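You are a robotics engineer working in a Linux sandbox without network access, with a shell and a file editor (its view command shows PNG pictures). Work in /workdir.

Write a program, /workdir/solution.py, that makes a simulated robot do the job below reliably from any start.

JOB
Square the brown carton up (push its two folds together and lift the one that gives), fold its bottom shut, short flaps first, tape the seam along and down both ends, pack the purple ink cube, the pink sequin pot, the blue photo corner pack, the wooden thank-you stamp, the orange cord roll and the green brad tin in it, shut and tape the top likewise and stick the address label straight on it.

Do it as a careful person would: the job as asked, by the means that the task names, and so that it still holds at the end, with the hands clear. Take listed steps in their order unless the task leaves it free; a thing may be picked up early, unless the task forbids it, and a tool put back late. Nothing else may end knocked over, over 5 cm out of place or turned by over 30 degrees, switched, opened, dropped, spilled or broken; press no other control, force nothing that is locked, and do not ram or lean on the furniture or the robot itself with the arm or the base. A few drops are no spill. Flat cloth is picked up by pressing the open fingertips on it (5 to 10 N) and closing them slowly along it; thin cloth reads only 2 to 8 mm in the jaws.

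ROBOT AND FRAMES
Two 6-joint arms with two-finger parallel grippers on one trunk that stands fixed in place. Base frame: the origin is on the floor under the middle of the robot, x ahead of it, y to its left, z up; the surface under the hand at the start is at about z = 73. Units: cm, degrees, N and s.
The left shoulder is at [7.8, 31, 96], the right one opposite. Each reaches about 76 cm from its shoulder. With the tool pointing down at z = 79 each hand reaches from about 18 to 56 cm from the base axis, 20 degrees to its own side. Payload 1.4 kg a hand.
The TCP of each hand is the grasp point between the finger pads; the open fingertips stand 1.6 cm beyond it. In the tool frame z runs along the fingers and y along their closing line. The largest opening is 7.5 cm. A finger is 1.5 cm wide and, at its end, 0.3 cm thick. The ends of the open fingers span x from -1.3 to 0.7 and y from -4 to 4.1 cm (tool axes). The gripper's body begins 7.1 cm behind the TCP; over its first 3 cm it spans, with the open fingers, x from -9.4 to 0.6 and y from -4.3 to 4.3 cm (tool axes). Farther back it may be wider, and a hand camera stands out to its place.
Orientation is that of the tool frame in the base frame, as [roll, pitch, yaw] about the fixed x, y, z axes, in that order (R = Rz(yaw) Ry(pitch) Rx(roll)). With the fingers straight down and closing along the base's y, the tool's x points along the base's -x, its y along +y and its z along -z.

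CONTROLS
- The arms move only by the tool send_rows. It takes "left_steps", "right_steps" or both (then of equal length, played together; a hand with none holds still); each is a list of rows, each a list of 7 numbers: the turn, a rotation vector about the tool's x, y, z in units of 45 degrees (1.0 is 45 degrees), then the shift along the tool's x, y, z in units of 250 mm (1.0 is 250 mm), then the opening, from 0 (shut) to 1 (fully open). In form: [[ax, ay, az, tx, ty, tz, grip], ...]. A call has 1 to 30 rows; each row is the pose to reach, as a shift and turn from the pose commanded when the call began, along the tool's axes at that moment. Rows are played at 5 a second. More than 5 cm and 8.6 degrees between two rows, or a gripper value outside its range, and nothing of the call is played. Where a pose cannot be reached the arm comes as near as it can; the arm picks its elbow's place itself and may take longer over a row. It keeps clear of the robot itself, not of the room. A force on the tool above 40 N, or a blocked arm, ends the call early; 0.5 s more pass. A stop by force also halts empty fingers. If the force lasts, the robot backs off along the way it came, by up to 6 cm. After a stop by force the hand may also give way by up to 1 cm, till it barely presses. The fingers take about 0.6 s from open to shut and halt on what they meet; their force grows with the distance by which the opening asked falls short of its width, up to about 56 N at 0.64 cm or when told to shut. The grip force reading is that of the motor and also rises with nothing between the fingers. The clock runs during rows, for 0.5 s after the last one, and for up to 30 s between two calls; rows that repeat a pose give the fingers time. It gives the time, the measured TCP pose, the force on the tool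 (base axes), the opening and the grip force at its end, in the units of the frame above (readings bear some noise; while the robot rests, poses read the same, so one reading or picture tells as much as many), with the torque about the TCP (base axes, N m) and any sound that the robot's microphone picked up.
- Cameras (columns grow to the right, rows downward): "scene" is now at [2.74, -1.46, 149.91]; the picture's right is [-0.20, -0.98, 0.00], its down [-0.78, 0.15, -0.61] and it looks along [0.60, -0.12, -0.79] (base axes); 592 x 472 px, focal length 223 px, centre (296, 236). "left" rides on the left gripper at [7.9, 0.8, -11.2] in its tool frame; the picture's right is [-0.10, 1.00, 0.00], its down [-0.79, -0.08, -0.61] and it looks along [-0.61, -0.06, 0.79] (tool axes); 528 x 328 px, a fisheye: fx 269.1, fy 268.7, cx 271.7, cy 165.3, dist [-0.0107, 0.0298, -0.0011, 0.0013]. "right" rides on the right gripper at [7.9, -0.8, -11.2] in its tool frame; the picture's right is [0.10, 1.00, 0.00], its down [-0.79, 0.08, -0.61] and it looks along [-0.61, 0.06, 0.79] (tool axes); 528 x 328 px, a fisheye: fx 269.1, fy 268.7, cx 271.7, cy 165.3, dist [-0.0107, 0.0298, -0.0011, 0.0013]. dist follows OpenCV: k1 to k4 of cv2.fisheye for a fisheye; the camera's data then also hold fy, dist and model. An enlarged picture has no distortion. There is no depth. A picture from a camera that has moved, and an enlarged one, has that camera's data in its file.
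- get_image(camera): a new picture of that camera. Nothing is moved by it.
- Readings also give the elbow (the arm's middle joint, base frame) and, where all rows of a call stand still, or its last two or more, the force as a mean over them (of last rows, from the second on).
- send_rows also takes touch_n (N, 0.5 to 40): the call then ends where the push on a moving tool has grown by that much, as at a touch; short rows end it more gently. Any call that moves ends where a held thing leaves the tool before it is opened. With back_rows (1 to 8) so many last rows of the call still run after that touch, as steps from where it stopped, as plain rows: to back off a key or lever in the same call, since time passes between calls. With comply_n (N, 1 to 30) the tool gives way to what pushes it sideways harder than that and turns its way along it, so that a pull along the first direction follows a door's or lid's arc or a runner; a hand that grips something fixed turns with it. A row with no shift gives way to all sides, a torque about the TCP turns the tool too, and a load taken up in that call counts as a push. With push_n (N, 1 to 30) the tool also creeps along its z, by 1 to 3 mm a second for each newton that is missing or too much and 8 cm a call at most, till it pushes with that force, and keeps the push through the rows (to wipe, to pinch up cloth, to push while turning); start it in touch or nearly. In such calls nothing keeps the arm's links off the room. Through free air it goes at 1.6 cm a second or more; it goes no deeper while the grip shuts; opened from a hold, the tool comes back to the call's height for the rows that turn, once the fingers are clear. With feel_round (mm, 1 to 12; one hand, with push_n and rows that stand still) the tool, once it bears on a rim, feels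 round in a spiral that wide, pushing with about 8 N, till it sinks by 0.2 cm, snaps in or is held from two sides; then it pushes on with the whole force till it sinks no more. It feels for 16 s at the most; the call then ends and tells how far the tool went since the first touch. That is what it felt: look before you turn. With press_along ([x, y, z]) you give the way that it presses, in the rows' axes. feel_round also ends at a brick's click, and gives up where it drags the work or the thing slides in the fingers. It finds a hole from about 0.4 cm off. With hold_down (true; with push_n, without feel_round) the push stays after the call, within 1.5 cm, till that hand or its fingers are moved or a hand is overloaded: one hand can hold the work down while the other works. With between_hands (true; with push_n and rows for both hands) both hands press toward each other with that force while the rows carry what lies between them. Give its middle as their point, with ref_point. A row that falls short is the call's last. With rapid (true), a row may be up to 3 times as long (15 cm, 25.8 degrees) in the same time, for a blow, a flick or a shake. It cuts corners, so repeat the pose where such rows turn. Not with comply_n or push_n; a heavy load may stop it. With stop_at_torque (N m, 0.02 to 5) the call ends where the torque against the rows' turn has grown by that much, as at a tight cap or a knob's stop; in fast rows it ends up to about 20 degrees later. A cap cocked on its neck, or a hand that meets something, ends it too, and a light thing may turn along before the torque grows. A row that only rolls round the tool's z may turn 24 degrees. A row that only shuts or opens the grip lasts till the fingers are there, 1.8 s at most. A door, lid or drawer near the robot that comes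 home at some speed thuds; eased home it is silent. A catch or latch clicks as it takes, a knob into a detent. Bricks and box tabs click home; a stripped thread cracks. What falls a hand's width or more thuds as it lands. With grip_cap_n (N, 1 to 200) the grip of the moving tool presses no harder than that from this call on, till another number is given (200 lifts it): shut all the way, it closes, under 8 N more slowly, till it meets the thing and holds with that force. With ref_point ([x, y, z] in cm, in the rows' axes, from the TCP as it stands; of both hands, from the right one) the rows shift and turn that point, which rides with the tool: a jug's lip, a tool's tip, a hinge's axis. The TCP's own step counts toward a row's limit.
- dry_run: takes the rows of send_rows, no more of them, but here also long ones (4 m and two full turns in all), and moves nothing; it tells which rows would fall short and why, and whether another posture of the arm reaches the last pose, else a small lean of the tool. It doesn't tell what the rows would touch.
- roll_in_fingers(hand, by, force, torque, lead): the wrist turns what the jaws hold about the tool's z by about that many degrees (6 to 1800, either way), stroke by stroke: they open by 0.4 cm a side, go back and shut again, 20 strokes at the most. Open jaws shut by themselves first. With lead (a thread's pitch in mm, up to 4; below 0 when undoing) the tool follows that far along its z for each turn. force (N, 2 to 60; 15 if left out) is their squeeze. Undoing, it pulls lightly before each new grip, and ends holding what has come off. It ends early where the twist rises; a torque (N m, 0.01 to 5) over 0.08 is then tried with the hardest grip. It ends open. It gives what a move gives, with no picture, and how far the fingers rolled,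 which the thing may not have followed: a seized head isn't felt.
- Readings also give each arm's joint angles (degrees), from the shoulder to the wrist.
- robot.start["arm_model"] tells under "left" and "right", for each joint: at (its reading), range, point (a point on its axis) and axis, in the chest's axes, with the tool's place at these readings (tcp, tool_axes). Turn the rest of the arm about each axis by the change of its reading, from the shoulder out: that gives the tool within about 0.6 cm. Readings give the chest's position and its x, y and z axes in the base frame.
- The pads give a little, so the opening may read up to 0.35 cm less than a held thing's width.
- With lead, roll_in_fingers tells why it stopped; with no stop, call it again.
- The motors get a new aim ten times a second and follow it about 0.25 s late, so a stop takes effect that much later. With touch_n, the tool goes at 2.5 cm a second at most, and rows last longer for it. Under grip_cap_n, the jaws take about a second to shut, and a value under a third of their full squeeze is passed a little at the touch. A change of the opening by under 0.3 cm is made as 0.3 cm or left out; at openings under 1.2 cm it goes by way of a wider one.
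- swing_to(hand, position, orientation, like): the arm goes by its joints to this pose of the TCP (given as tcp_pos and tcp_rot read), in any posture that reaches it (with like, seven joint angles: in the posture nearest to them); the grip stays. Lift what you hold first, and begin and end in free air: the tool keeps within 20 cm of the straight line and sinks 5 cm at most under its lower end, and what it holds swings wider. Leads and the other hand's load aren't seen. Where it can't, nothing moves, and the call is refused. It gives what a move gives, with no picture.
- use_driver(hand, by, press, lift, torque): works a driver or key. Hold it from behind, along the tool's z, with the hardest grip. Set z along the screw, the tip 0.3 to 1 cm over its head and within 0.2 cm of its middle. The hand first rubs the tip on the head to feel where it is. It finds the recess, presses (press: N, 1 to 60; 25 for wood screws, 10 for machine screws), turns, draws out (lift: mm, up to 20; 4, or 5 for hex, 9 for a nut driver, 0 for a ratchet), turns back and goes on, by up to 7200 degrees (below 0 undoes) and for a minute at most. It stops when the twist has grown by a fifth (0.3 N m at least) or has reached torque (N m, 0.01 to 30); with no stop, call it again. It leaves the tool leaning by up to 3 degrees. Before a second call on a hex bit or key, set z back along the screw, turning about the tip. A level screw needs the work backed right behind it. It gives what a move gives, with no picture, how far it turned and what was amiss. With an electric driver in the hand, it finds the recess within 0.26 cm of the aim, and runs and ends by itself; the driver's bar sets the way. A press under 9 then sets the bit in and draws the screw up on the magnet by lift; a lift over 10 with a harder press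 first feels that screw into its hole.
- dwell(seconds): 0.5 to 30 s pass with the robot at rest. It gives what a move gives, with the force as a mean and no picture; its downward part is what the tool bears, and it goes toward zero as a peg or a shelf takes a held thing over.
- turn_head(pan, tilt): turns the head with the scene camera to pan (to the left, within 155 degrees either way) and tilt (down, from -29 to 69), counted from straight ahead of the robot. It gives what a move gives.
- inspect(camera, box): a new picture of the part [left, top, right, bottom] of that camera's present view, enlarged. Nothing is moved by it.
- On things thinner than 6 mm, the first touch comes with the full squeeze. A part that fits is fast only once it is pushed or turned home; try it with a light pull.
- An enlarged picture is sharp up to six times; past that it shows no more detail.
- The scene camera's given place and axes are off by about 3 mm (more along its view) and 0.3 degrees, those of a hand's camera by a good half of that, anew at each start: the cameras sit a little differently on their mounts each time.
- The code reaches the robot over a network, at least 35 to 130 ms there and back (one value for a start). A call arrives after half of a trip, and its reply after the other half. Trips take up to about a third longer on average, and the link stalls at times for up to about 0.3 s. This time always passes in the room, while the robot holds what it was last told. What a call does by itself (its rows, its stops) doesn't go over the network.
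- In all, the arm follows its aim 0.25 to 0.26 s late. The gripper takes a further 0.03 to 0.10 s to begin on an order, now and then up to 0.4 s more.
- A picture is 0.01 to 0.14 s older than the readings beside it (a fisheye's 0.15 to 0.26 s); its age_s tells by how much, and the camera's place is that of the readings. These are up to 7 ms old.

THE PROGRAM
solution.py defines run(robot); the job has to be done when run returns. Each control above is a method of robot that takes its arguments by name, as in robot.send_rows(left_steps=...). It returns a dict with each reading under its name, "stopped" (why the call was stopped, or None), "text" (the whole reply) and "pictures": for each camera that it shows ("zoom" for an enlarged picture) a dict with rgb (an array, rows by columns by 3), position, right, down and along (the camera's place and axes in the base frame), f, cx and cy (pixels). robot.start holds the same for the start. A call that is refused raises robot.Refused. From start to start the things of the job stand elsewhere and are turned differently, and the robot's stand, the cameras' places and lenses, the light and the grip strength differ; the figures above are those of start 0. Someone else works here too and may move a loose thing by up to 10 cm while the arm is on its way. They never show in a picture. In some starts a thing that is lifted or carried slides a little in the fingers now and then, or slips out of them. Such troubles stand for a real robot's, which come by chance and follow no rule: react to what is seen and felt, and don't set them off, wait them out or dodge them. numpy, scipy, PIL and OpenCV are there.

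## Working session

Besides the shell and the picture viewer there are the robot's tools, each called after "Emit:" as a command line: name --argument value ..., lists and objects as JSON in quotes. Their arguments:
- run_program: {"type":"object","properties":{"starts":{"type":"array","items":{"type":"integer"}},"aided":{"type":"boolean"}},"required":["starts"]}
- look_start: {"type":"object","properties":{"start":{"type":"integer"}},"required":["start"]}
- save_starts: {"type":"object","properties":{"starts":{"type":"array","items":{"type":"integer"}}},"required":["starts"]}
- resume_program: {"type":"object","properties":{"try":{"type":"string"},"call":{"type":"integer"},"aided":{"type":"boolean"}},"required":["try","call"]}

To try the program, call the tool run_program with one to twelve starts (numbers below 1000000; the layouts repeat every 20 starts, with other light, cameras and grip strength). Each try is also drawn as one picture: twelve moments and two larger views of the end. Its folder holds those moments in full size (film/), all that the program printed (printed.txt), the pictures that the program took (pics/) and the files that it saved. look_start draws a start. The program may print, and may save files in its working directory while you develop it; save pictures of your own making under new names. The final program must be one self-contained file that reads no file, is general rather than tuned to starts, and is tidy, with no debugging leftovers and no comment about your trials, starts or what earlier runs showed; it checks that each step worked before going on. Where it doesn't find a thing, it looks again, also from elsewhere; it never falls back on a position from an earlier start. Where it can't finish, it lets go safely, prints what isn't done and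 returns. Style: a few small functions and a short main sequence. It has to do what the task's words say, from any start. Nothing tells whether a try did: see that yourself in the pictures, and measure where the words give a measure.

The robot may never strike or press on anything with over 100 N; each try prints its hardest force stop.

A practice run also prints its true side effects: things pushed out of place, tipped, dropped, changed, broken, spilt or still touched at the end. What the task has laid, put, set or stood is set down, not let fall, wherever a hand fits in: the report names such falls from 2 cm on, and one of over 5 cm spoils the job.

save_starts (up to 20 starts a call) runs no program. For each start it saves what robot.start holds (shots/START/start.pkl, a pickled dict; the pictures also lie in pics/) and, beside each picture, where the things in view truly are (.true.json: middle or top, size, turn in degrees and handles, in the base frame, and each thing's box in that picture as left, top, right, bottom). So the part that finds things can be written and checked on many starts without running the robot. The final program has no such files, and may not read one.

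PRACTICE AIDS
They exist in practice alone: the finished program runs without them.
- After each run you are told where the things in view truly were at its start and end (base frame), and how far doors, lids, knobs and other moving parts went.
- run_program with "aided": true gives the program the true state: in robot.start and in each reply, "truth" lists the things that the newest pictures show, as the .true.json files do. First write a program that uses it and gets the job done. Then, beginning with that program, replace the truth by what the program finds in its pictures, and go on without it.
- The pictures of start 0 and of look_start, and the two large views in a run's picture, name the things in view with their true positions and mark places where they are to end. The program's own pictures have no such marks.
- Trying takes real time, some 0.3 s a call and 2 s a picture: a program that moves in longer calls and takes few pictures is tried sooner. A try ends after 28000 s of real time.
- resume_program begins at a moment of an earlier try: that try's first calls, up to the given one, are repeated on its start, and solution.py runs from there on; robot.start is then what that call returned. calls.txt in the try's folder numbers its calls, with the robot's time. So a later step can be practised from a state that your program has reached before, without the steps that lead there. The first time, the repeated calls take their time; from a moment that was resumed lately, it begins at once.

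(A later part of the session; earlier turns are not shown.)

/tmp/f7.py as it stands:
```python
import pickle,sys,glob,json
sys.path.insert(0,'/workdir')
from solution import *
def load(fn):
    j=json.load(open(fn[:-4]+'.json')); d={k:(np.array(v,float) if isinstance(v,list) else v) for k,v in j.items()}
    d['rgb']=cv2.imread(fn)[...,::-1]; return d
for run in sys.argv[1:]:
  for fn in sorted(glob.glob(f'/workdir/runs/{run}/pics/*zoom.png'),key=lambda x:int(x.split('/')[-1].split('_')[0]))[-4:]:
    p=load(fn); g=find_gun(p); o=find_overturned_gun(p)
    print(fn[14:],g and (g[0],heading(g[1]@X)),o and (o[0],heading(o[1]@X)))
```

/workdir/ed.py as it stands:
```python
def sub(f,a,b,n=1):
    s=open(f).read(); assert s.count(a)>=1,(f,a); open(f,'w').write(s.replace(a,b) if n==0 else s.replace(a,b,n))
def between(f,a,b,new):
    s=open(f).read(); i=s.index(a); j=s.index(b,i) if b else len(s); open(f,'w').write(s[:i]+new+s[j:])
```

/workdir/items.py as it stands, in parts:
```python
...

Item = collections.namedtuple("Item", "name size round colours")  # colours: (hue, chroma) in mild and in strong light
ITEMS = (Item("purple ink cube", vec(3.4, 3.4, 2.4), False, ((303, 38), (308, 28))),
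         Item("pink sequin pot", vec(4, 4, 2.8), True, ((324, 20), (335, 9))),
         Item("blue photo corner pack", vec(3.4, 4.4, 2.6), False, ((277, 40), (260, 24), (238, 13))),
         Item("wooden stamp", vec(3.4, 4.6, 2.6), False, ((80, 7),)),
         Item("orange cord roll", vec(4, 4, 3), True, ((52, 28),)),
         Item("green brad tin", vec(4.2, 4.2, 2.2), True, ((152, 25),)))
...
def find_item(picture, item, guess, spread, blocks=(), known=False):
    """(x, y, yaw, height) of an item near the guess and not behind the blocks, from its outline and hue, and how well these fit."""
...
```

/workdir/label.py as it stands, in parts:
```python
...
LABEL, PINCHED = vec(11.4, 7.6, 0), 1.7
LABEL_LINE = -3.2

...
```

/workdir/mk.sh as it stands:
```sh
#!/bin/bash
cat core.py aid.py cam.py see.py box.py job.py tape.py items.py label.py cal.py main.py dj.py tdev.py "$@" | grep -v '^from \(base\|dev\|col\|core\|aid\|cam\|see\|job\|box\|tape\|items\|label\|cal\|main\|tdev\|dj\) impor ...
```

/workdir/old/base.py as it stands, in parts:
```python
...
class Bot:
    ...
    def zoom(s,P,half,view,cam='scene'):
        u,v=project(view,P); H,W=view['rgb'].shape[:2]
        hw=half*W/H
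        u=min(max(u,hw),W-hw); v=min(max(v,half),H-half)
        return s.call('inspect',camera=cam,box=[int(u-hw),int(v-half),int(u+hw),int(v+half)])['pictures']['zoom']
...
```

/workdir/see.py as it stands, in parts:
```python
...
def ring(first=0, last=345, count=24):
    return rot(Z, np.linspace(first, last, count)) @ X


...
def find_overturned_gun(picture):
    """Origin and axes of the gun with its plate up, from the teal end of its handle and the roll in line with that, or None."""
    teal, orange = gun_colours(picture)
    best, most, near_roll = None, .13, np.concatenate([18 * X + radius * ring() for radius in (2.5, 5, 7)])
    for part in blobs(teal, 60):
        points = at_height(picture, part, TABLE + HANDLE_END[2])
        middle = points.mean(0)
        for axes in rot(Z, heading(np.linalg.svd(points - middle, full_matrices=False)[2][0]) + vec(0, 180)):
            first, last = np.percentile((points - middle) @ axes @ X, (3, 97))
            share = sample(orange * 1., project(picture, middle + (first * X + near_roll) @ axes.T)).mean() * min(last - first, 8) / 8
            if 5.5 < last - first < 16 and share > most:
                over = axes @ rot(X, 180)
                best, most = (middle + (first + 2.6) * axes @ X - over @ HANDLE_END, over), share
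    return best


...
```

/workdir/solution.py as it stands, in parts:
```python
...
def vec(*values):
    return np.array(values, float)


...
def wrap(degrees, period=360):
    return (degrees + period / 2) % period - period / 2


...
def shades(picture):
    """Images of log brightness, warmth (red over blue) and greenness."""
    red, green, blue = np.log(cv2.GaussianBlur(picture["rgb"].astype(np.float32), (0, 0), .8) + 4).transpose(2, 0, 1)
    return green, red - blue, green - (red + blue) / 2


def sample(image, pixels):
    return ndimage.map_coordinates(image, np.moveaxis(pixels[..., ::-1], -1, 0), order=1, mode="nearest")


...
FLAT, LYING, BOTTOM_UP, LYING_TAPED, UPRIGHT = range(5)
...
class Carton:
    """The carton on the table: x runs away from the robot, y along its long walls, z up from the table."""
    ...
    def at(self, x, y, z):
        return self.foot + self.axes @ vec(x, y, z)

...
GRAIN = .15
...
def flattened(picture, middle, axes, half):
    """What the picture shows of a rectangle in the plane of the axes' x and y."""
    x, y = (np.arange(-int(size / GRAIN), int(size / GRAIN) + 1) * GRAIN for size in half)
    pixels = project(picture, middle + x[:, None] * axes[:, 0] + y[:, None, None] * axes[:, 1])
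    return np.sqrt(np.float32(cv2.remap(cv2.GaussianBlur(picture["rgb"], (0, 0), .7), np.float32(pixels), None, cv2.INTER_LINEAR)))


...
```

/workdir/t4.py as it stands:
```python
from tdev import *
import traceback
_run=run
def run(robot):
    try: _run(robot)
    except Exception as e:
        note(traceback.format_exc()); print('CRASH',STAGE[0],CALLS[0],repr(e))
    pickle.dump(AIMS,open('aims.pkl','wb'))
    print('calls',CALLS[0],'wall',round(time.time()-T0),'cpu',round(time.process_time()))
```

View /workdir/runs/111_start95/film.png

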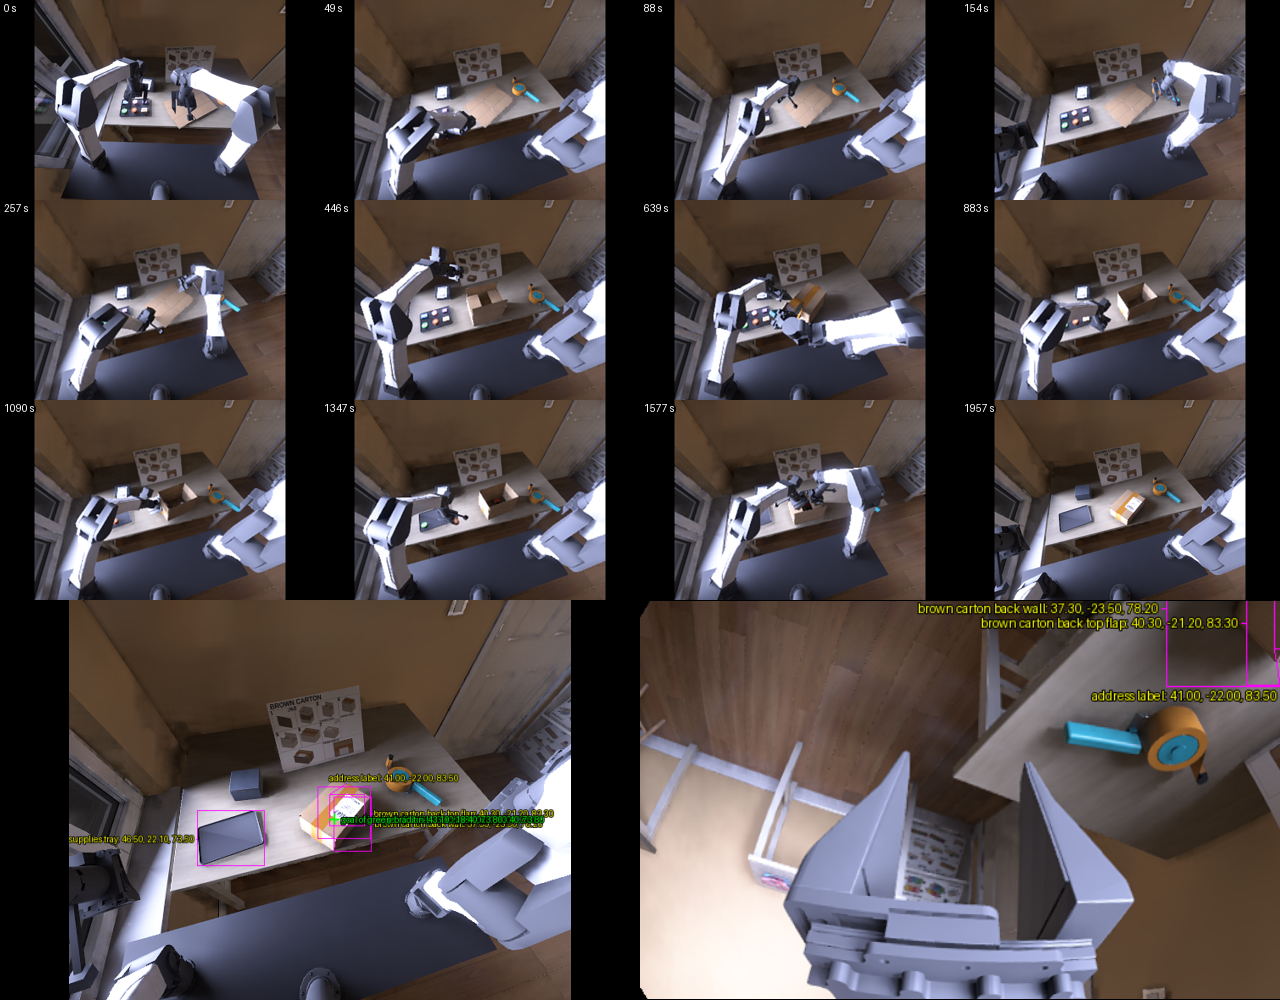

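```bash
cd /workdir; ls runs/111_start95/pics | sort -n | head -30 | tr '\n' ' '; ls runs/111_start95/pics | sort -n | tail -12 | tr '\n' ' '; python3 - <<'E'
import glob,cv2,numpy as np
z=lambda s:sorted(glob.glob(f'runs/111_start{s}/pics/*zoom.png'),key=lambda x:int(x.split('/')[-1].split('_')[0]))
a=z(78); b=z(60); c=z(95)
ims=[cv2.imread(f) for f in (a[2],b[-4],c[-4],b[-3],c[-3],a[-3])]
ims=[cv2.resize(i,(592,472)) for i in ims]
cv2.imwrite('/tmp/a.png',np.vstack([np.hstack(ims[:3]),np.hstack(ims[3:])]))
E
```

```text
000_left.json 000_left.png 000_right.json 000_right.png 000_scene.json 000_scene.png 006_scene.json 006_scene.png 007_zoom.json 007_zoom.png 008_zoom.json 008_zoom.png 009_zoom.json 009_zoom.png 010_zoom.json 010_zoom.png 011_zoom.json 011_zoom.png 012_zoom.json 012_zoom.png 016_left.json 016_left.png 020_left.json 020_left.png 024_left.json 024_left.png 029_left.json 029_left.png 033_left.json 033_left.png 937_zoom.json 937_zoom.png 945_zoom.json 945_zoom.png 962_zoom.json 962_zoom.png 963_zoom.json 963_zoom.png 964_zoom.json 964_zoom.png 978_zoom.json 978_zoom.png 
```

View /tmp/a.png

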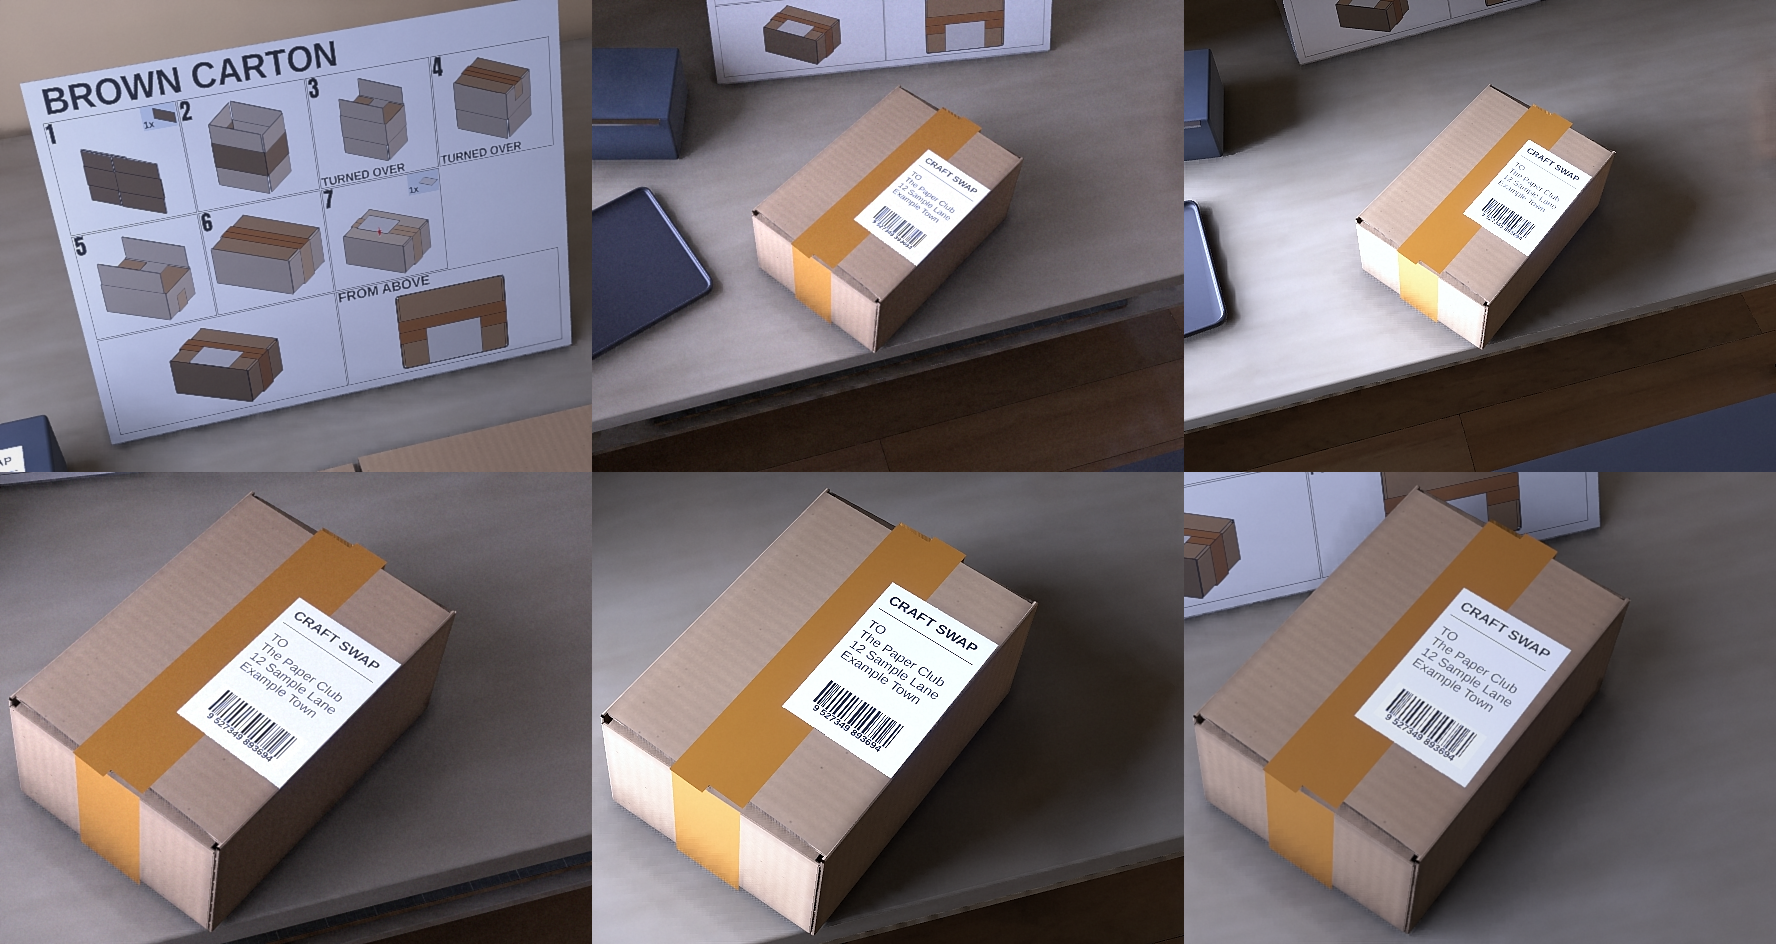

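```bash
cd /workdir; python3 - <<'E'
from ed import *
sub('items.py','((80, 7),)),','((80, 7), (130, 6), (31, 32))),')
sub('items.py','# colours: (hue, chroma) in mild and in strong light','# colours: (hue, chroma) of its faces in various light')
sub('label.py','LABEL_LINE = -3.2','LABEL_LINE = -3.0')
sub('see.py','''    best, most, near_roll = None, .13, np.concatenate([18 * X + radius * ring() for radius in (2.5, 5, 7)])
''','''    best, most, near_roll = None, .05, np.concatenate([18 * X + radius * ring() for radius in (2.5, 4, 5.5, 7)])
''')
E
./mk.sh t4.py; cd /tmp; python3 f7.py 110_start40 109_start44 111_start70; cat > /tmp/s3.py <<'E'
import pickle,sys,glob
sys.path.insert(0,'/workdir')
from solution import *
ims=[]
for fn in sorted(glob.glob('/workdir/runs/1*/inside*.pkl')):
    pic,name,mid,T=pickle.load(open(fn,'rb')); print(fn[14:],name); ims.append(pic['rgb'][...,::-1])
    for item in ITEMS:
        t=[v for k,v in T.items() if item.name.split()[0] in k]; p,fit=find_item(pic,item,mid,9)
        print('   ',item.name,p[:2],round(fit,2),t and t[0]['centre'])
cv2.imwrite('/tmp/a.png',np.hstack(ims[-4:]))
E
python3 s3.py
```

```text
110_start40/pics/151_zoom.png None (array([ 44.24, -66.47,  78.6 ]), np.float64(6.417555227347975))
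110_start40/pics/152_zoom.png None (array([ 44.33, -66.49,  78.6 ]), np.float64(6.375348421929232))
110_start40/pics/153_zoom.png None (array([ 44.23, -66.47,  78.6 ]), np.float64(6.392664017252855))
110_start40/pics/154_zoom.png None (array([ 44.33, -66.48,  78.6 ]), np.float64(6.414939832145735))
109_start44/pics/712_zoom.png None (array([ 44.52, -70.92,  78.6 ]), np.float64(146.129630876991))
109_start44/pics/713_zoom.png None (array([ 44.43, -70.95,  78.6 ]), np.float64(146.62462975333696))
109_start44/pics/714_zoom.png None (array([ 44.52, -70.92,  78.6 ]), np.float64(146.14620575644628))
109_start44/pics/715_zoom.png None (array([ 44.44, -70.93,  78.6 ]), np.float64(146.54184592143574))
111_start70/pics/336_zoom.png None (array([ 46.92, -54.78,  78.6 ]), np.float64(85.77015141873046))
111_start70/pics/337_zoom.png None (array([ 46.95, -54.68,  78.6 ]), np.float64(85.79822844802753))
111_start70/pics/338_zoom.png None (array([ 46.94, -54.79,  78.6 ]), np.float64(85.60378146924083))
111_start70/pics/339_zoom.png None (array([ 46.93, -54.67,  78.6 ]), np.float64(85.91105802903952))
111_start72/inside461.pkl blue photo corner pack
    purple ink cube [ 46.57 -17.55] 0.44 [46.0, -17.7, 74.9]
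    pink sequin pot [ 42.52 -31.31] 0.89 [41.9, -31.5, 75.1]
    blue photo corner pack [ 31.43 -21.43] 0.25 [43.1, 35.6, 74.7]
    wooden stamp [ 34.14 -30.37] 0.36 [36.5, 20.0, 74.7]
    orange cord roll [ 42.6  -31.38] 0.14 [36.0, 27.5, 74.9]
    green brad tin [ 42.55 -31.35] 0.14 [35.5, 35.1, 74.5]
111_start73/inside518.pkl wooden stamp
    purple ink cube [ 42.36 -31.61] 0.32 [47.0, -17.0, 74.9]
    pink sequin pot [ 42.36 -31.79] 0.86 [42.4, -30.8, 75.1]
    blue photo corner pack [ 41.39 -20.94] 0.67 [41.5, -20.4, 75.0]
    wooden stamp [ 40.63 -35.45] 0.35 [35.2, 10.4, 74.3]
    orange cord roll [ 42.49 -31.67] 0.15 [44.1, 27.2, 74.9]
    green brad tin [ 42.41 -31.67] 0.15 [51.6, 26.6, 74.5]
111_start73/inside530.pkl wooden stamp
    purple ink cube [ 42.49 -31.73] 0.28 [47.0, -17.0, 74.9]
    pink sequin pot [ 42.37 -31.84] 0.87 [42.4, -30.8, 75.1]
    blue photo corner pack [ 41.52 -21.07] 0.7 [41.5, -20.4, 75.0]
    wooden stamp [ 36.49 -20.46] 0.46 [35.2, 10.4, 74.3]
    orange cord roll [ 42.5  -31.75] 0.15 [44.1, 27.2, 74.9]
    green brad tin [ 42.42 -31.73] 0.15 [51.6, 26.6, 74.5]
111_start78/inside457.pkl blue photo corner pack
    purple ink cube [ 41.46 -31.12] 0.37 [46.9, -17.2, 74.9]
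    pink sequin pot [ 41.56 -31.35] 0.79 [41.3, -30.7, 75.1]
    blue photo corner pack [ 41.73 -31.05] 0.12 [31.1, 31.2, 74.7]
    wooden stamp [ 41.82 -32.4 ] 0.24 [22.7, 16.4, 74.7]
    orange cord roll [ 41.6  -31.14] 0.14 [23.1, 24.0, 74.9]
    green brad tin [ 41.53 -31.13] 0.14 [23.5, 31.6, 74.5]
111_start78/inside549.pkl green brad tin
    purple ink cube [ 41.37 -31.04] 0.3 [46.9, -17.2, 74.9]
    pink sequin pot [ 41.53 -31.27] 0.8 [41.3, -30.7, 75.1]
    blue photo corner pack [ 40.49 -20.04] 0.32 [40.6, -20.0, 75.0]
    wooden stamp [ 46.93 -28.07] 0.75 [46.7, -27.7, 75.0]
    orange cord roll [ 46.43 -22.7 ] 0.25 [46.2, -23.0, 74.9]
    green brad tin [ 41.46 -31.08] 0.14 [23.4, 31.6, 74.5]
111_start95/inside416.pkl pink sequin pot
    purple ink cube [ 47.37 -17.09] 0.09 [47.1, -18.3, 74.9]
    pink sequin pot [ 47.38 -17.15] 0.11 [49.5, 21.6, 74.8]
    blue photo corner pack [ 30.7  -20.92] 0.19 [49.0, 29.2, 74.7]
    wooden stamp [ 41.65 -25.88] 0.32 [42.5, 13.5, 74.7]
    orange cord roll [ 47.74 -18.41] 0.07 [41.9, 21.0, 74.9]
    green brad tin [ 47.76 -18.19] 0.07 [41.4, 28.6, 74.5]
111_start95/inside499.pkl wooden stamp
    purple ink cube [ 43.08 -31.34] 0.14 [47.1, -18.3, 74.9]
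    pink sequin pot [ 43.09 -31.21] 0.79 [43.3, -31.5, 75.2]
    blue photo corner pack [ 41.22 -21.42] 0.47 [41.5, -21.7, 75.0]
    wooden stamp [ 40.42 -34.21] 0.38 [45.7, -9.2, 74.3]
    orange cord roll [ 43.1  -31.31] 0.14 [42.6, 21.5, 74.9]
    green brad tin [ 43.02 -31.29] 0.14 [41.8, 29.1, 74.5]
111_start95/inside562.pkl wooden stamp
    purple ink cube [ 43.31 -32.27] 0.13 [47.9, -19.4, 74.9]
    pink sequin pot [ 43.4  -32.28] 0.78 [43.5, -32.4, 75.2]
    blue photo corner pack [ 41.99 -22.59] 0.49 [42.1, -22.8, 75.0]
    wooden stamp [ 45.84 -26.18] 0.32 [36.1, 5.8, 74.3]
    orange cord roll [ 43.39 -32.36] 0.14 [42.6, 21.5, 74.9]
    green brad tin [ 43.34 -32.35] 0.14 [41.8, 29.1, 74.5]
```

View /tmp/a.png

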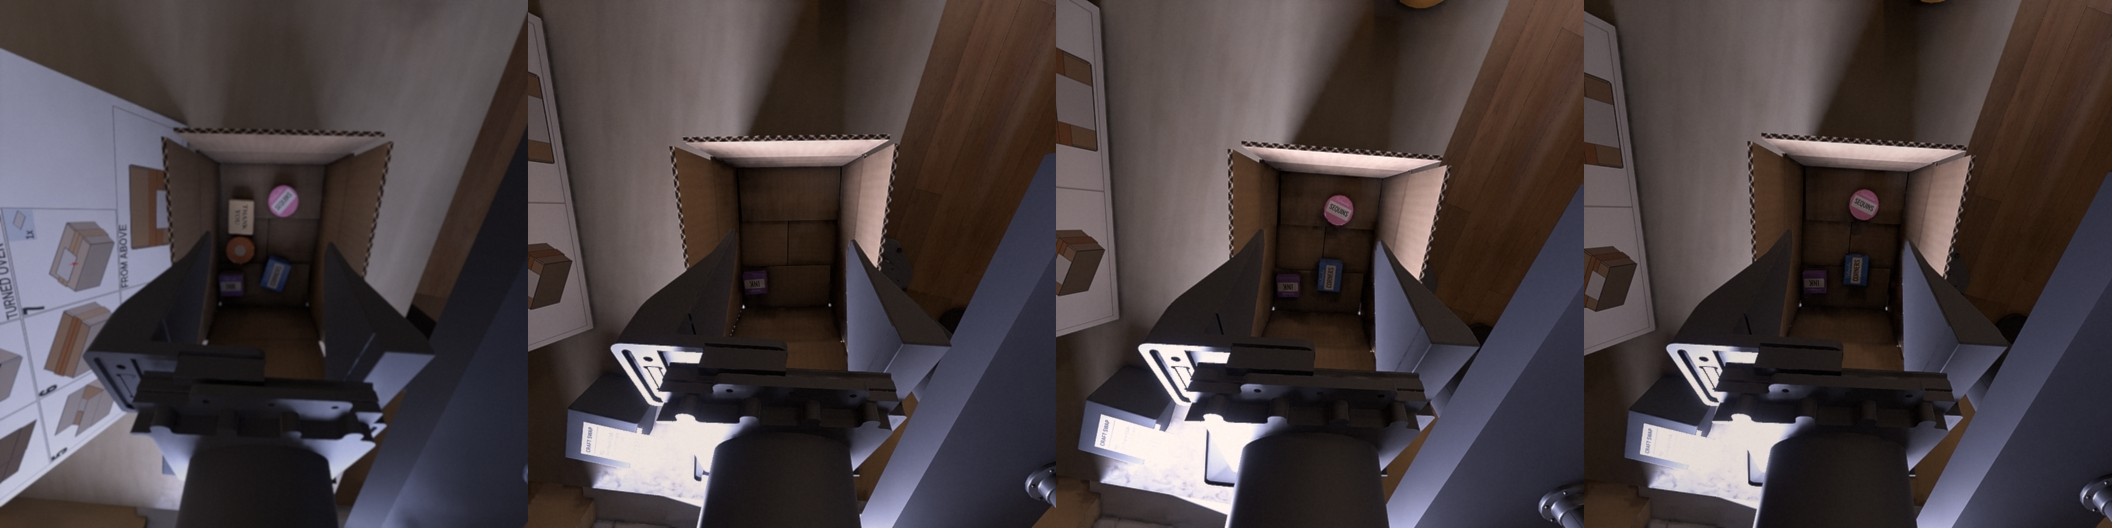

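```bash
cd /workdir; for a in "72 461" "78 457" "78 549" "95 416" "73 518"; do set -- $a; echo "# $a"; awk -v c=$2 '{n=substr($1,2)+0} n>=c-8 && n<=c+8' runs/111_start$1/log.txt | grep -v easiest | cut -c1-170; done; cat > /tmp/s3.py <<'E'
import pickle,sys,glob
sys.path.insert(0,'/workdir')
from solution import *
ims=[]
for fn in sorted(glob.glob('/workdir/runs/1*/inside*.pkl')):
    pic,name,mid,T=pickle.load(open(fn,'rb')); print(fn[14:],name)
    c=Carton(*mid[:2],wrap(T['brown carton']['yaw']+90,180),UPRIGHT)
    floor=flattened(pic,c.at(0,0,.8),c.axes,(6.5,10))**2
    med=np.median(floor,(0,1)); print(med)
    outs=[]
    for tgt in (None,(90,72,60),(110,85,70),(75,62,55)):
        p2=dict(pic,rgb=np.uint8(np.clip(pic['rgb']*(vec(*tgt)/med if tgt else 1),0,255))); outs.append(p2)
    ims.append(outs[1]['rgb'][...,::-1])
    for item in ITEMS:
        t=[v for k,v in T.items() if item.name.split()[0] in k]; ins=t and t[0]['centre'][1]<-12
        print('   ',item.name[:6],'IN ' if ins else '   ',*[f'{fit:.2f}'+(f'/{np.linalg.norm(p[:2]-t[0]["centre"][:2]):.0f}' if ins else '  ') for p,fit in (find_item(q,item,mid,9) for q in outs)])
cv2.imwrite('/tmp/a.png',np.vstack([np.hstack(ims[:4]),np.hstack(ims[4:8])]))
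E
python3 /tmp/s3.py
```

```text
# 72 461
[453] left it [41.9, -31.5, 75.1] yaw -133.0 tilt 0 z [73.7, 76.5]
[455] ==== pack wall 1591 cpu 45
[456] blue photo corner pack [ 38.2  29.3 -42.3   0.3] 9.7 [43.7 37.1  2.9  0.3] 34.9 [43.1, 35.6, 74.7] yaw 91.0 tilt 0 z [73.4, 76.0]
[457] blue photo corner pack [42.5 14.3 36.8  0.3] 4.1 [ 43.3  36.5 -84.5   0.3] 44.0 [43.1, 35.6, 74.7] yaw 91.0 tilt 0 z [73.4, 76.0]
[458] blue photo corner pack [ 42.5 -30.6  37.3   0.3] -95.1 [ 41.4 -12.7 -22.8   0.3] 6.9 [43.1, 35.6, 74.7] yaw 91.0 tilt 0 z [73.4, 76.0]
[461] inside 31.4 -21.4 25.2 [43.1, 35.6, 74.7] yaw 91.0 tilt 0 z [73.4, 76.0]
[465] hover [ 43.1  36.6 -86.3  -0.1] 44.4 [43.1, 35.6, 74.7] yaw 91.0 tilt 0 z [73.4, 76.0]
[469] took 4.3 [42.9, 36.3, 79.2] yaw 94.0 tilt 0 z [77.9, 80.6]
[469] aside 31.6 10.0 -180 0.0
# 78 457
[449] left it [41.3, -30.7, 75.1] yaw -123.0 tilt 0 z [73.7, 76.5]
[451] ==== pack wall 1474 cpu 42
[452] blue photo corner pack [ 25.9  21.1 -21.4   0.3] 7.5 [ 31.9  31.9 -94.9   0.3] 32.4 [31.1, 31.2, 74.7] yaw 84.0 tilt 0 z [73.4, 76.0]
[453] blue photo corner pack [33.4 14.5 -3.8  0.3] 7.1 [ 31.8  31.9 -95.    0.3] 40.6 [31.1, 31.2, 74.7] yaw 84.0 tilt 0 z [73.4, 76.0]
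[454] blue photo corner pack [ 33.4 -30.1 -39.2   0.3] 2.4 [ 54.2 -10.8 -56.2   0.3] 9.8 [31.1, 31.2, 74.7] yaw 84.0 tilt 0 z [73.4, 76.0]
[457] inside 41.7 -31.1 12.2 [31.1, 31.2, 74.7] yaw 84.0 tilt 0 z [73.4, 76.0]
[460] hover [ 30.9  30.7 -97.4   0.1] 53.0 [31.1, 31.2, 74.7] yaw 84.0 tilt 0 z [73.4, 76.0]
[464] took 4.3 [30.7, 30.6, 79.5] yaw 83.0 tilt 1 z [78.2, 80.8]
[464] aside 28.0 8.0 -180 0.0
# 78 549
[542] left it [46.2, -23.0, 74.9] yaw -19.0 tilt 0 z [73.4, 76.4]
[543] ==== pack wall 1808 cpu 53
[544] green brad tin [25.5 26.3 33.2  0.3] 1.4 [24.  32.5 93.4  0.3] 33.2 [23.4, 31.6, 74.5] yaw 89.0 tilt 0 z [73.4, 75.6]
[545] green brad tin [  36.4   14.5 -117.     0.3] 4.0 [ 23.9  32.5 111.2   0.3] 32.6 [23.4, 31.6, 74.5] yaw 89.0 tilt 0 z [73.4, 75.6]
[546] green brad tin [ 33.4 -29.7   6.8   0.3] 2.0 [ 52.3 -10.8  75.5   0.3] 6.0 [23.4, 31.6, 74.5] yaw 89.0 tilt 0 z [73.4, 75.6]
[549] inside 41.5 -31.1 14.4 [23.4, 31.6, 74.5] yaw 89.0 tilt 0 z [73.4, 75.6]
[552] hover [23.6 31.4 84.   0.3] 84.4 [23.4, 31.6, 74.5] yaw 89.0 tilt 0 z [73.4, 75.6]
[556] took 4.1 [23.2, 31.7, 79.3] yaw 89.0 tilt 0 z [78.2, 80.4]
[556] aside 28.0 8.0 45 0.0
# 95 416
[409] left it [47.1, -18.3, 74.9] yaw 17.0 tilt 0 z [73.7, 76.1]
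[410] ==== pack wall 1319 cpu 39
[411] pink sequin pot [46.9 20.1 26.9  0.3] 21.3 [49.7 21.7 45.2  0.3] 25.6 [49.5, 21.6, 74.8] yaw 95.0 tilt 0 z [73.4, 76.2]
[412] pink sequin pot [ 45.9  10.4 -16.5   0.3] 8.1 [ 49.8  21.7 -61.    0.3] 34.3 [49.5, 21.6, 74.8] yaw 95.0 tilt 0 z [73.4, 76.2]
[413] pink sequin pot [ 47.4 -29.7  63.8   0.3] -96.1 [ 32.6 -13.6   2.7   0.3] 6.4 [49.5, 21.6, 74.8] yaw 95.0 tilt 0 z [73.4, 76.2]
[416] inside 47.4 -17.2 10.8 [49.5, 21.6, 74.8] yaw 95.0 tilt 0 z [73.4, 76.2]
[420] hover [ 49.2  21.4 -57.9   0.8] 88.8 [49.5, 21.6, 74.8] yaw 95.0 tilt 0 z [73.4, 76.2]
[424] took 3.9 [49.3, 21.6, 79.5] yaw 95.0 tilt 0 z [78.1, 80.9]
[424] aside 36.0 6.0 -90 0.0
# 73 518
[510] left it [35.2, 10.4, 74.3] yaw -135.0 tilt 0 z [73.0, 75.6]
[513] wooden stamp [ 35.3   9.9 -43.1   0.3] 39.2 [ 35.3   9.9 -42.8   0.3] 39.3 [35.2, 10.4, 74.3] yaw -135.0 tilt 0 z [73.0, 75.6]
[514] wooden stamp [ 45.6  14.1 -66.8   0.3] 12.3 [32.   7.5 46.6  0.3] 41.4 [35.2, 10.4, 74.3] yaw -135.0 tilt 0 z [73.0, 75.6]
[515] wooden stamp [ 48.  -30.5  16.1   0.3] -63.5 [ 43.4 -43.4 -83.    0.3] 23.7 [35.2, 10.4, 74.3] yaw -135.0 tilt 0 z [73.0, 75.6]
[518] inside 46.5 -33.1 31.0 [35.2, 10.4, 74.3] yaw -135.0 tilt 0 z [73.0, 75.6]
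[520]  C[50.5, -23.0, 78.2] yaw-83 tilt90 rbf=90 w 87.4
[520] carton (4, 0) [ 43.4 -25.2] 6.8 skew 3.5 fit [77. 78.] moved [-0. -0. -0.] err [ 0.5 -1.2 -0.2]
[523] hover [32.3  7.4 51.2  0.2] 32.2 [35.2, 10.4, 74.3] yaw -135.0 tilt 0 z [73.0, 75.6]
[525] wooden stamp [ 32.    6.8 -43.4   0.3] 39.0 [ 35.3   9.9 -43.2   0.3] 39.2 [35.2, 10.4, 74.3] yaw -135.0 tilt 0 z [73.0, 75.6]
[526] wooden stamp [ 45.1  13.9 -63.3   0.3] 11.6 [ 35.3  10.  -42.9   0.3] 39.1 [35.2, 10.4, 74.3] yaw -135.0 tilt 0 z [73.0, 75.6]
111_start72/inside461.pkl blue photo corner pack
[56. 46. 40.]
    purple IN  0.44/1 0.69/1 0.70/1 0.64/1
    pink s IN  0.89/1 0.82/1 0.64/15 0.91/1
    blue p     0.25   0.38   0.26   0.39  
    wooden     0.36   0.39   0.37   0.42  
    orange     0.14   0.15   0.26   0.15  
    green      0.14   0.15   0.15   0.15  
111_start73/inside518.pkl wooden stamp
[58. 43. 40.]
    purple IN  0.32/15 0.25/15 0.27/1 0.39/1
    pink s IN  0.86/1 0.84/1 0.65/14 0.85/1
    blue p IN  0.67/1 0.41/1 0.45/1 0.43/1
    wooden     0.35   0.59   0.60   0.50  
    orange     0.15   0.18   0.32   0.11  
    green      0.15   0.15   0.15   0.15  
111_start73/inside530.pkl wooden stamp
[64. 47. 45.]
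    purple IN  0.28/15 0.24/1 0.24/1 0.44/1
    pink s IN  0.87/1 0.83/1 0.65/14 0.86/1
    blue p IN  0.70/1 0.46/1 0.53/1 0.53/1
    wooden     0.46   0.51   0.55   0.43  
    orange     0.15   0.09   0.29   0.13  
    green      0.15   0.15   0.15   0.15  
111_start78/inside457.pkl blue photo corner pack
[43. 34. 33.]
    purple IN  0.37/15 0.31/0 0.35/0 0.42/0
    pink s IN  0.79/1 0.81/0 0.58/15 0.76/1
    blue p     0.12   0.14   0.14   0.15  
    wooden     0.24   0.31   0.33   0.30  
    orange     0.14   0.15   0.24   0.15  
    green      0.14   0.15   0.15   0.15  
111_start78/inside549.pkl green brad tin
[41. 33. 33.]
    purple IN  0.30/15 0.30/0 0.34/0 0.46/0
    pink s IN  0.80/1 0.45/14 0.62/15 0.75/1
    blue p IN  0.32/0 0.38/0 0.46/0 0.63/0
    wooden IN  0.75/0 0.66/0 0.50/9 0.93/0
    orange IN  0.25/0 0.96/0 0.98/0 0.62/0
    green      0.14   0.15   0.15   0.15  
111_start95/inside416.pkl pink sequin pot
[38. 25. 16.]
    purple IN  0.09/1 0.91/0 0.95/0 0.84/0
    pink s     0.11   0.35   0.63   0.25  
    blue p     0.19   0.45   0.17   0.48  
    wooden     0.32   0.44   0.24   0.41  
    orange     0.07   0.13   0.21   0.12  
    green      0.07   0.13   0.14   0.13  
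111_start95/inside499.pkl wooden stamp
[38. 25. 18.]
    purple IN  0.14/14 0.79/0 0.80/0 0.79/0
    pink s IN  0.79/0 0.93/0 0.83/0 0.78/0
    blue p IN  0.47/0 0.80/0 0.76/0 0.79/0
    wooden     0.38   0.43   0.38   0.53  
    orange     0.14   0.22   0.32   0.14  
    green      0.14   0.15   0.14   0.15  
111_start95/inside562.pkl wooden stamp
[33. 21. 14.]
    purple IN  0.13/14 0.93/0 0.94/0 0.91/0
    pink s IN  0.78/0 0.88/0 0.76/0 0.67/0
    blue p IN  0.49/0 0.74/0 0.71/0 0.76/0
    wooden     0.32   0.41   0.32   0.51  
    orange     0.14   0.22   0.33   0.15  
    green      0.14   0.15   0.14   0.15  
```

View /tmp/a.png

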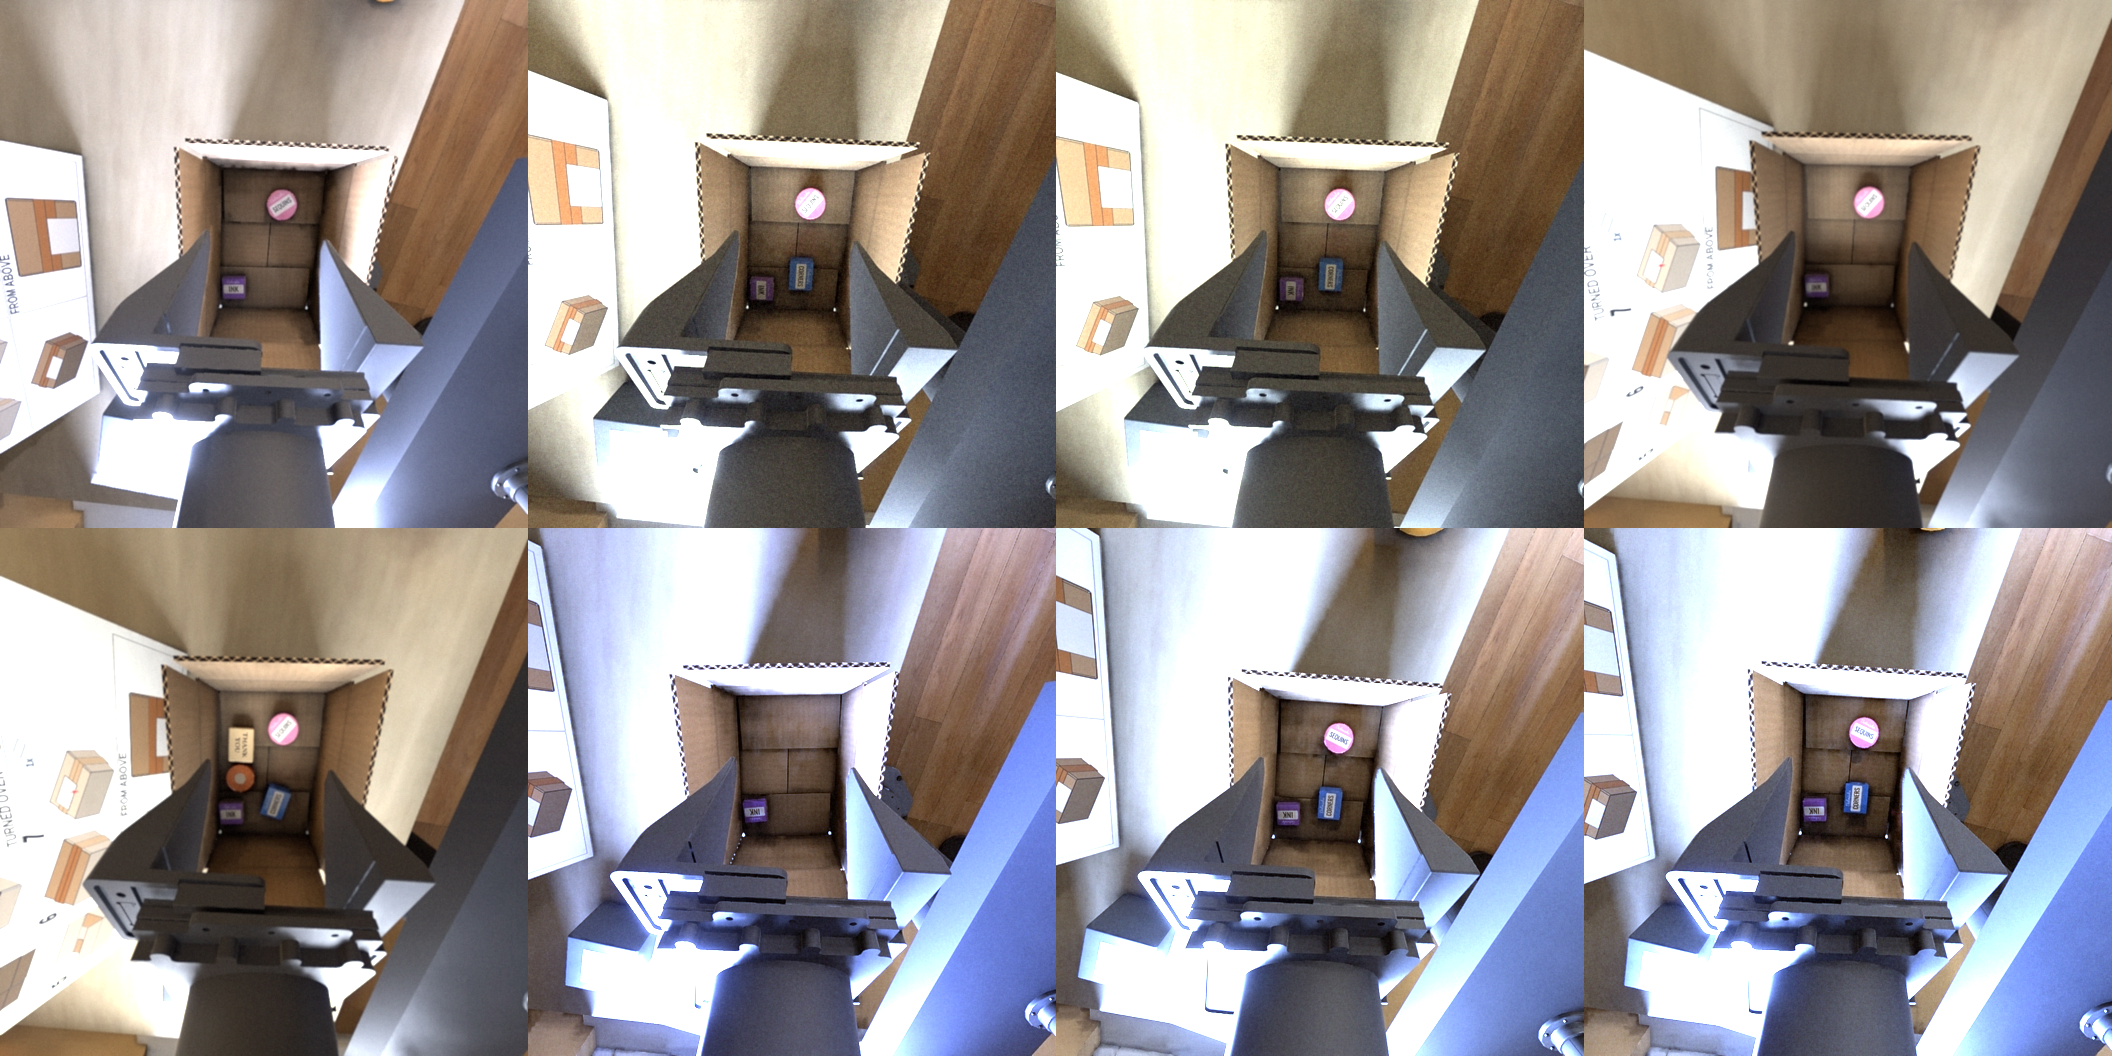

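```bash
cd /workdir; cat > /tmp/s4.py <<'E'
import pickle,sys,glob
sys.path.insert(0,'/workdir')
from solution import *
ims=[]
for fn in sorted(glob.glob('/workdir/runs/1*/inside*.pkl')):
    pic,name,mid,T=pickle.load(open(fn,'rb')); print(fn[14:],name)
    c=Carton(*mid[:2],wrap(T['brown carton']['yaw']+90,180),UPRIGHT)
    floor=flattened(pic,c.at(0,0,2),c.axes,(7.2,10.7))**2
    l,w,g=shades(dict(rgb=floor)); l,w,g=[x-np.median(x) for x in (l,w,g)]
    ims.append(np.vstack([np.uint8(np.clip(floor/np.median(floor,(0,1))*(60,70,90)[::-1],0,255))[...,::-1],np.uint8(np.clip(np.dstack([128-w*100,128+g*200,128+w*100]),0,255)),np.uint8(np.clip(np.dstack([128+(l-ndimage.median_filter(l,55))*120]*3),0,255))]))
    for item in ITEMS:
        t=[v for k,v in T.items() if item.name.split()[0] in k]
        if t and t[0]['centre'][1]<-12:
            q=(vec(*t[0]['centre'])-c.foot)@c.axes; px=(q[:2]+(7.2,10.7)+1.3*ring()[:,:2])/GRAIN
            print('   ',item.name[:6],[np.percentile(sample(x,px),(20,50,80)).round(2) for x in (l,w,g)])
cv2.imwrite('/tmp/a.png',cv2.resize(np.hstack(ims),None,fx=2,fy=2))
H=[pickle.load(open(f'/workdir/runs/111_start{f}.pkl','rb'))[0]['rgb'][...,::-1] for f in ('72/head456','78/head452','78/head544','95/head411','73/head513','73/item523')]
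H=[cv2.resize(h,(592,472)) for h in H]
cv2.imwrite('/tmp/b.png',np.vstack([np.hstack(H[:3]),np.hstack(H[3:])]))
E
python3 /tmp/s4.py
```

```text
111_start72/inside461.pkl blue photo corner pack
    purple [array([-0.15,  0.12,  0.43]), array([-0.61, -0.47, -0.36]), array([-0.42, -0.19, -0.12])]
    pink s [array([0.54, 0.78, 0.87]), array([-0.33, -0.27, -0.17]), array([-0.29, -0.16, -0.08])]
111_start73/inside518.pkl wooden stamp
    purple [array([-0.39, -0.21,  0.04]), array([-0.44, -0.38, -0.24]), array([-0.39, -0.24, -0.06])]
    pink s [array([0.84, 1.16, 1.42]), array([-0.39, -0.3 , -0.23]), array([-0.28, -0.21, -0.09])]
    blue p [array([0.01, 0.25, 0.42]), array([-0.97, -0.6 , -0.27]), array([-0.07, -0.04,  0.  ])]
111_start73/inside530.pkl wooden stamp
    purple [array([-0.46, -0.3 ,  0.05]), array([-0.45, -0.39, -0.25]), array([-0.39, -0.26, -0.07])]
    pink s [array([0.68, 1.11, 1.4 ]), array([-0.38, -0.28, -0.22]), array([-0.28, -0.2 , -0.08])]
    blue p [array([0.02, 0.19, 0.4 ]), array([-0.92, -0.61, -0.26]), array([-0.06, -0.04, -0.01])]
111_start78/inside457.pkl blue photo corner pack
    purple [array([-0.29, -0.02,  0.2 ]), array([-0.55, -0.47, -0.35]), array([-0.38, -0.24, -0.11])]
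    pink s [array([0.94, 1.23, 1.31]), array([-0.37, -0.32, -0.21]), array([-0.34, -0.15, -0.05])]
111_start78/inside549.pkl green brad tin
    purple [array([-0.18, -0.01,  0.33]), array([-0.52, -0.44, -0.3 ]), array([-0.36, -0.25, -0.07])]
    pink s [array([0.96, 1.22, 1.32]), array([-0.33, -0.28, -0.18]), array([-0.33, -0.15, -0.05])]
    blue p [array([0.26, 0.41, 0.53]), array([-0.79, -0.6 , -0.31]), array([-0.06, -0.05, -0.01])]
    wooden [array([0.96, 1.02, 1.08]), array([-0.06, -0.05, -0.04]), array([0.04, 0.04, 0.04])]
    orange [array([-0.01,  0.16,  0.25]), array([0.47, 0.65, 0.69]), array([-0.06, -0.04, -0.03])]
111_start95/inside416.pkl pink sequin pot
    purple [array([-0.18,  0.3 ,  0.48]), array([-0.75, -0.64, -0.52]), array([-0.5 , -0.25, -0.09])]
111_start95/inside499.pkl wooden stamp
    purple [array([-0.11,  0.31,  0.53]), array([-0.63, -0.53, -0.43]), array([-0.44, -0.19, -0.05])]
    pink s [array([1.03, 1.09, 1.24]), array([-0.5 , -0.42, -0.38]), array([-0.33, -0.23, -0.09])]
    blue p [array([0.32, 0.48, 0.72]), array([-1.1 , -0.84, -0.54]), array([-0.09, -0.07, -0.03])]
111_start95/inside562.pkl wooden stamp
    purple [array([-0.02,  0.26,  0.58]), array([-0.68, -0.61, -0.46]), array([-0.5 , -0.26, -0.06])]
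    pink s [array([0.95, 1.14, 1.28]), array([-0.55, -0.47, -0.37]), array([-0.33, -0.23, -0.07])]
    blue p [array([0.39, 0.54, 0.74]), array([-1.15, -0.87, -0.46]), array([-0.06, -0.04, -0.01])]
```

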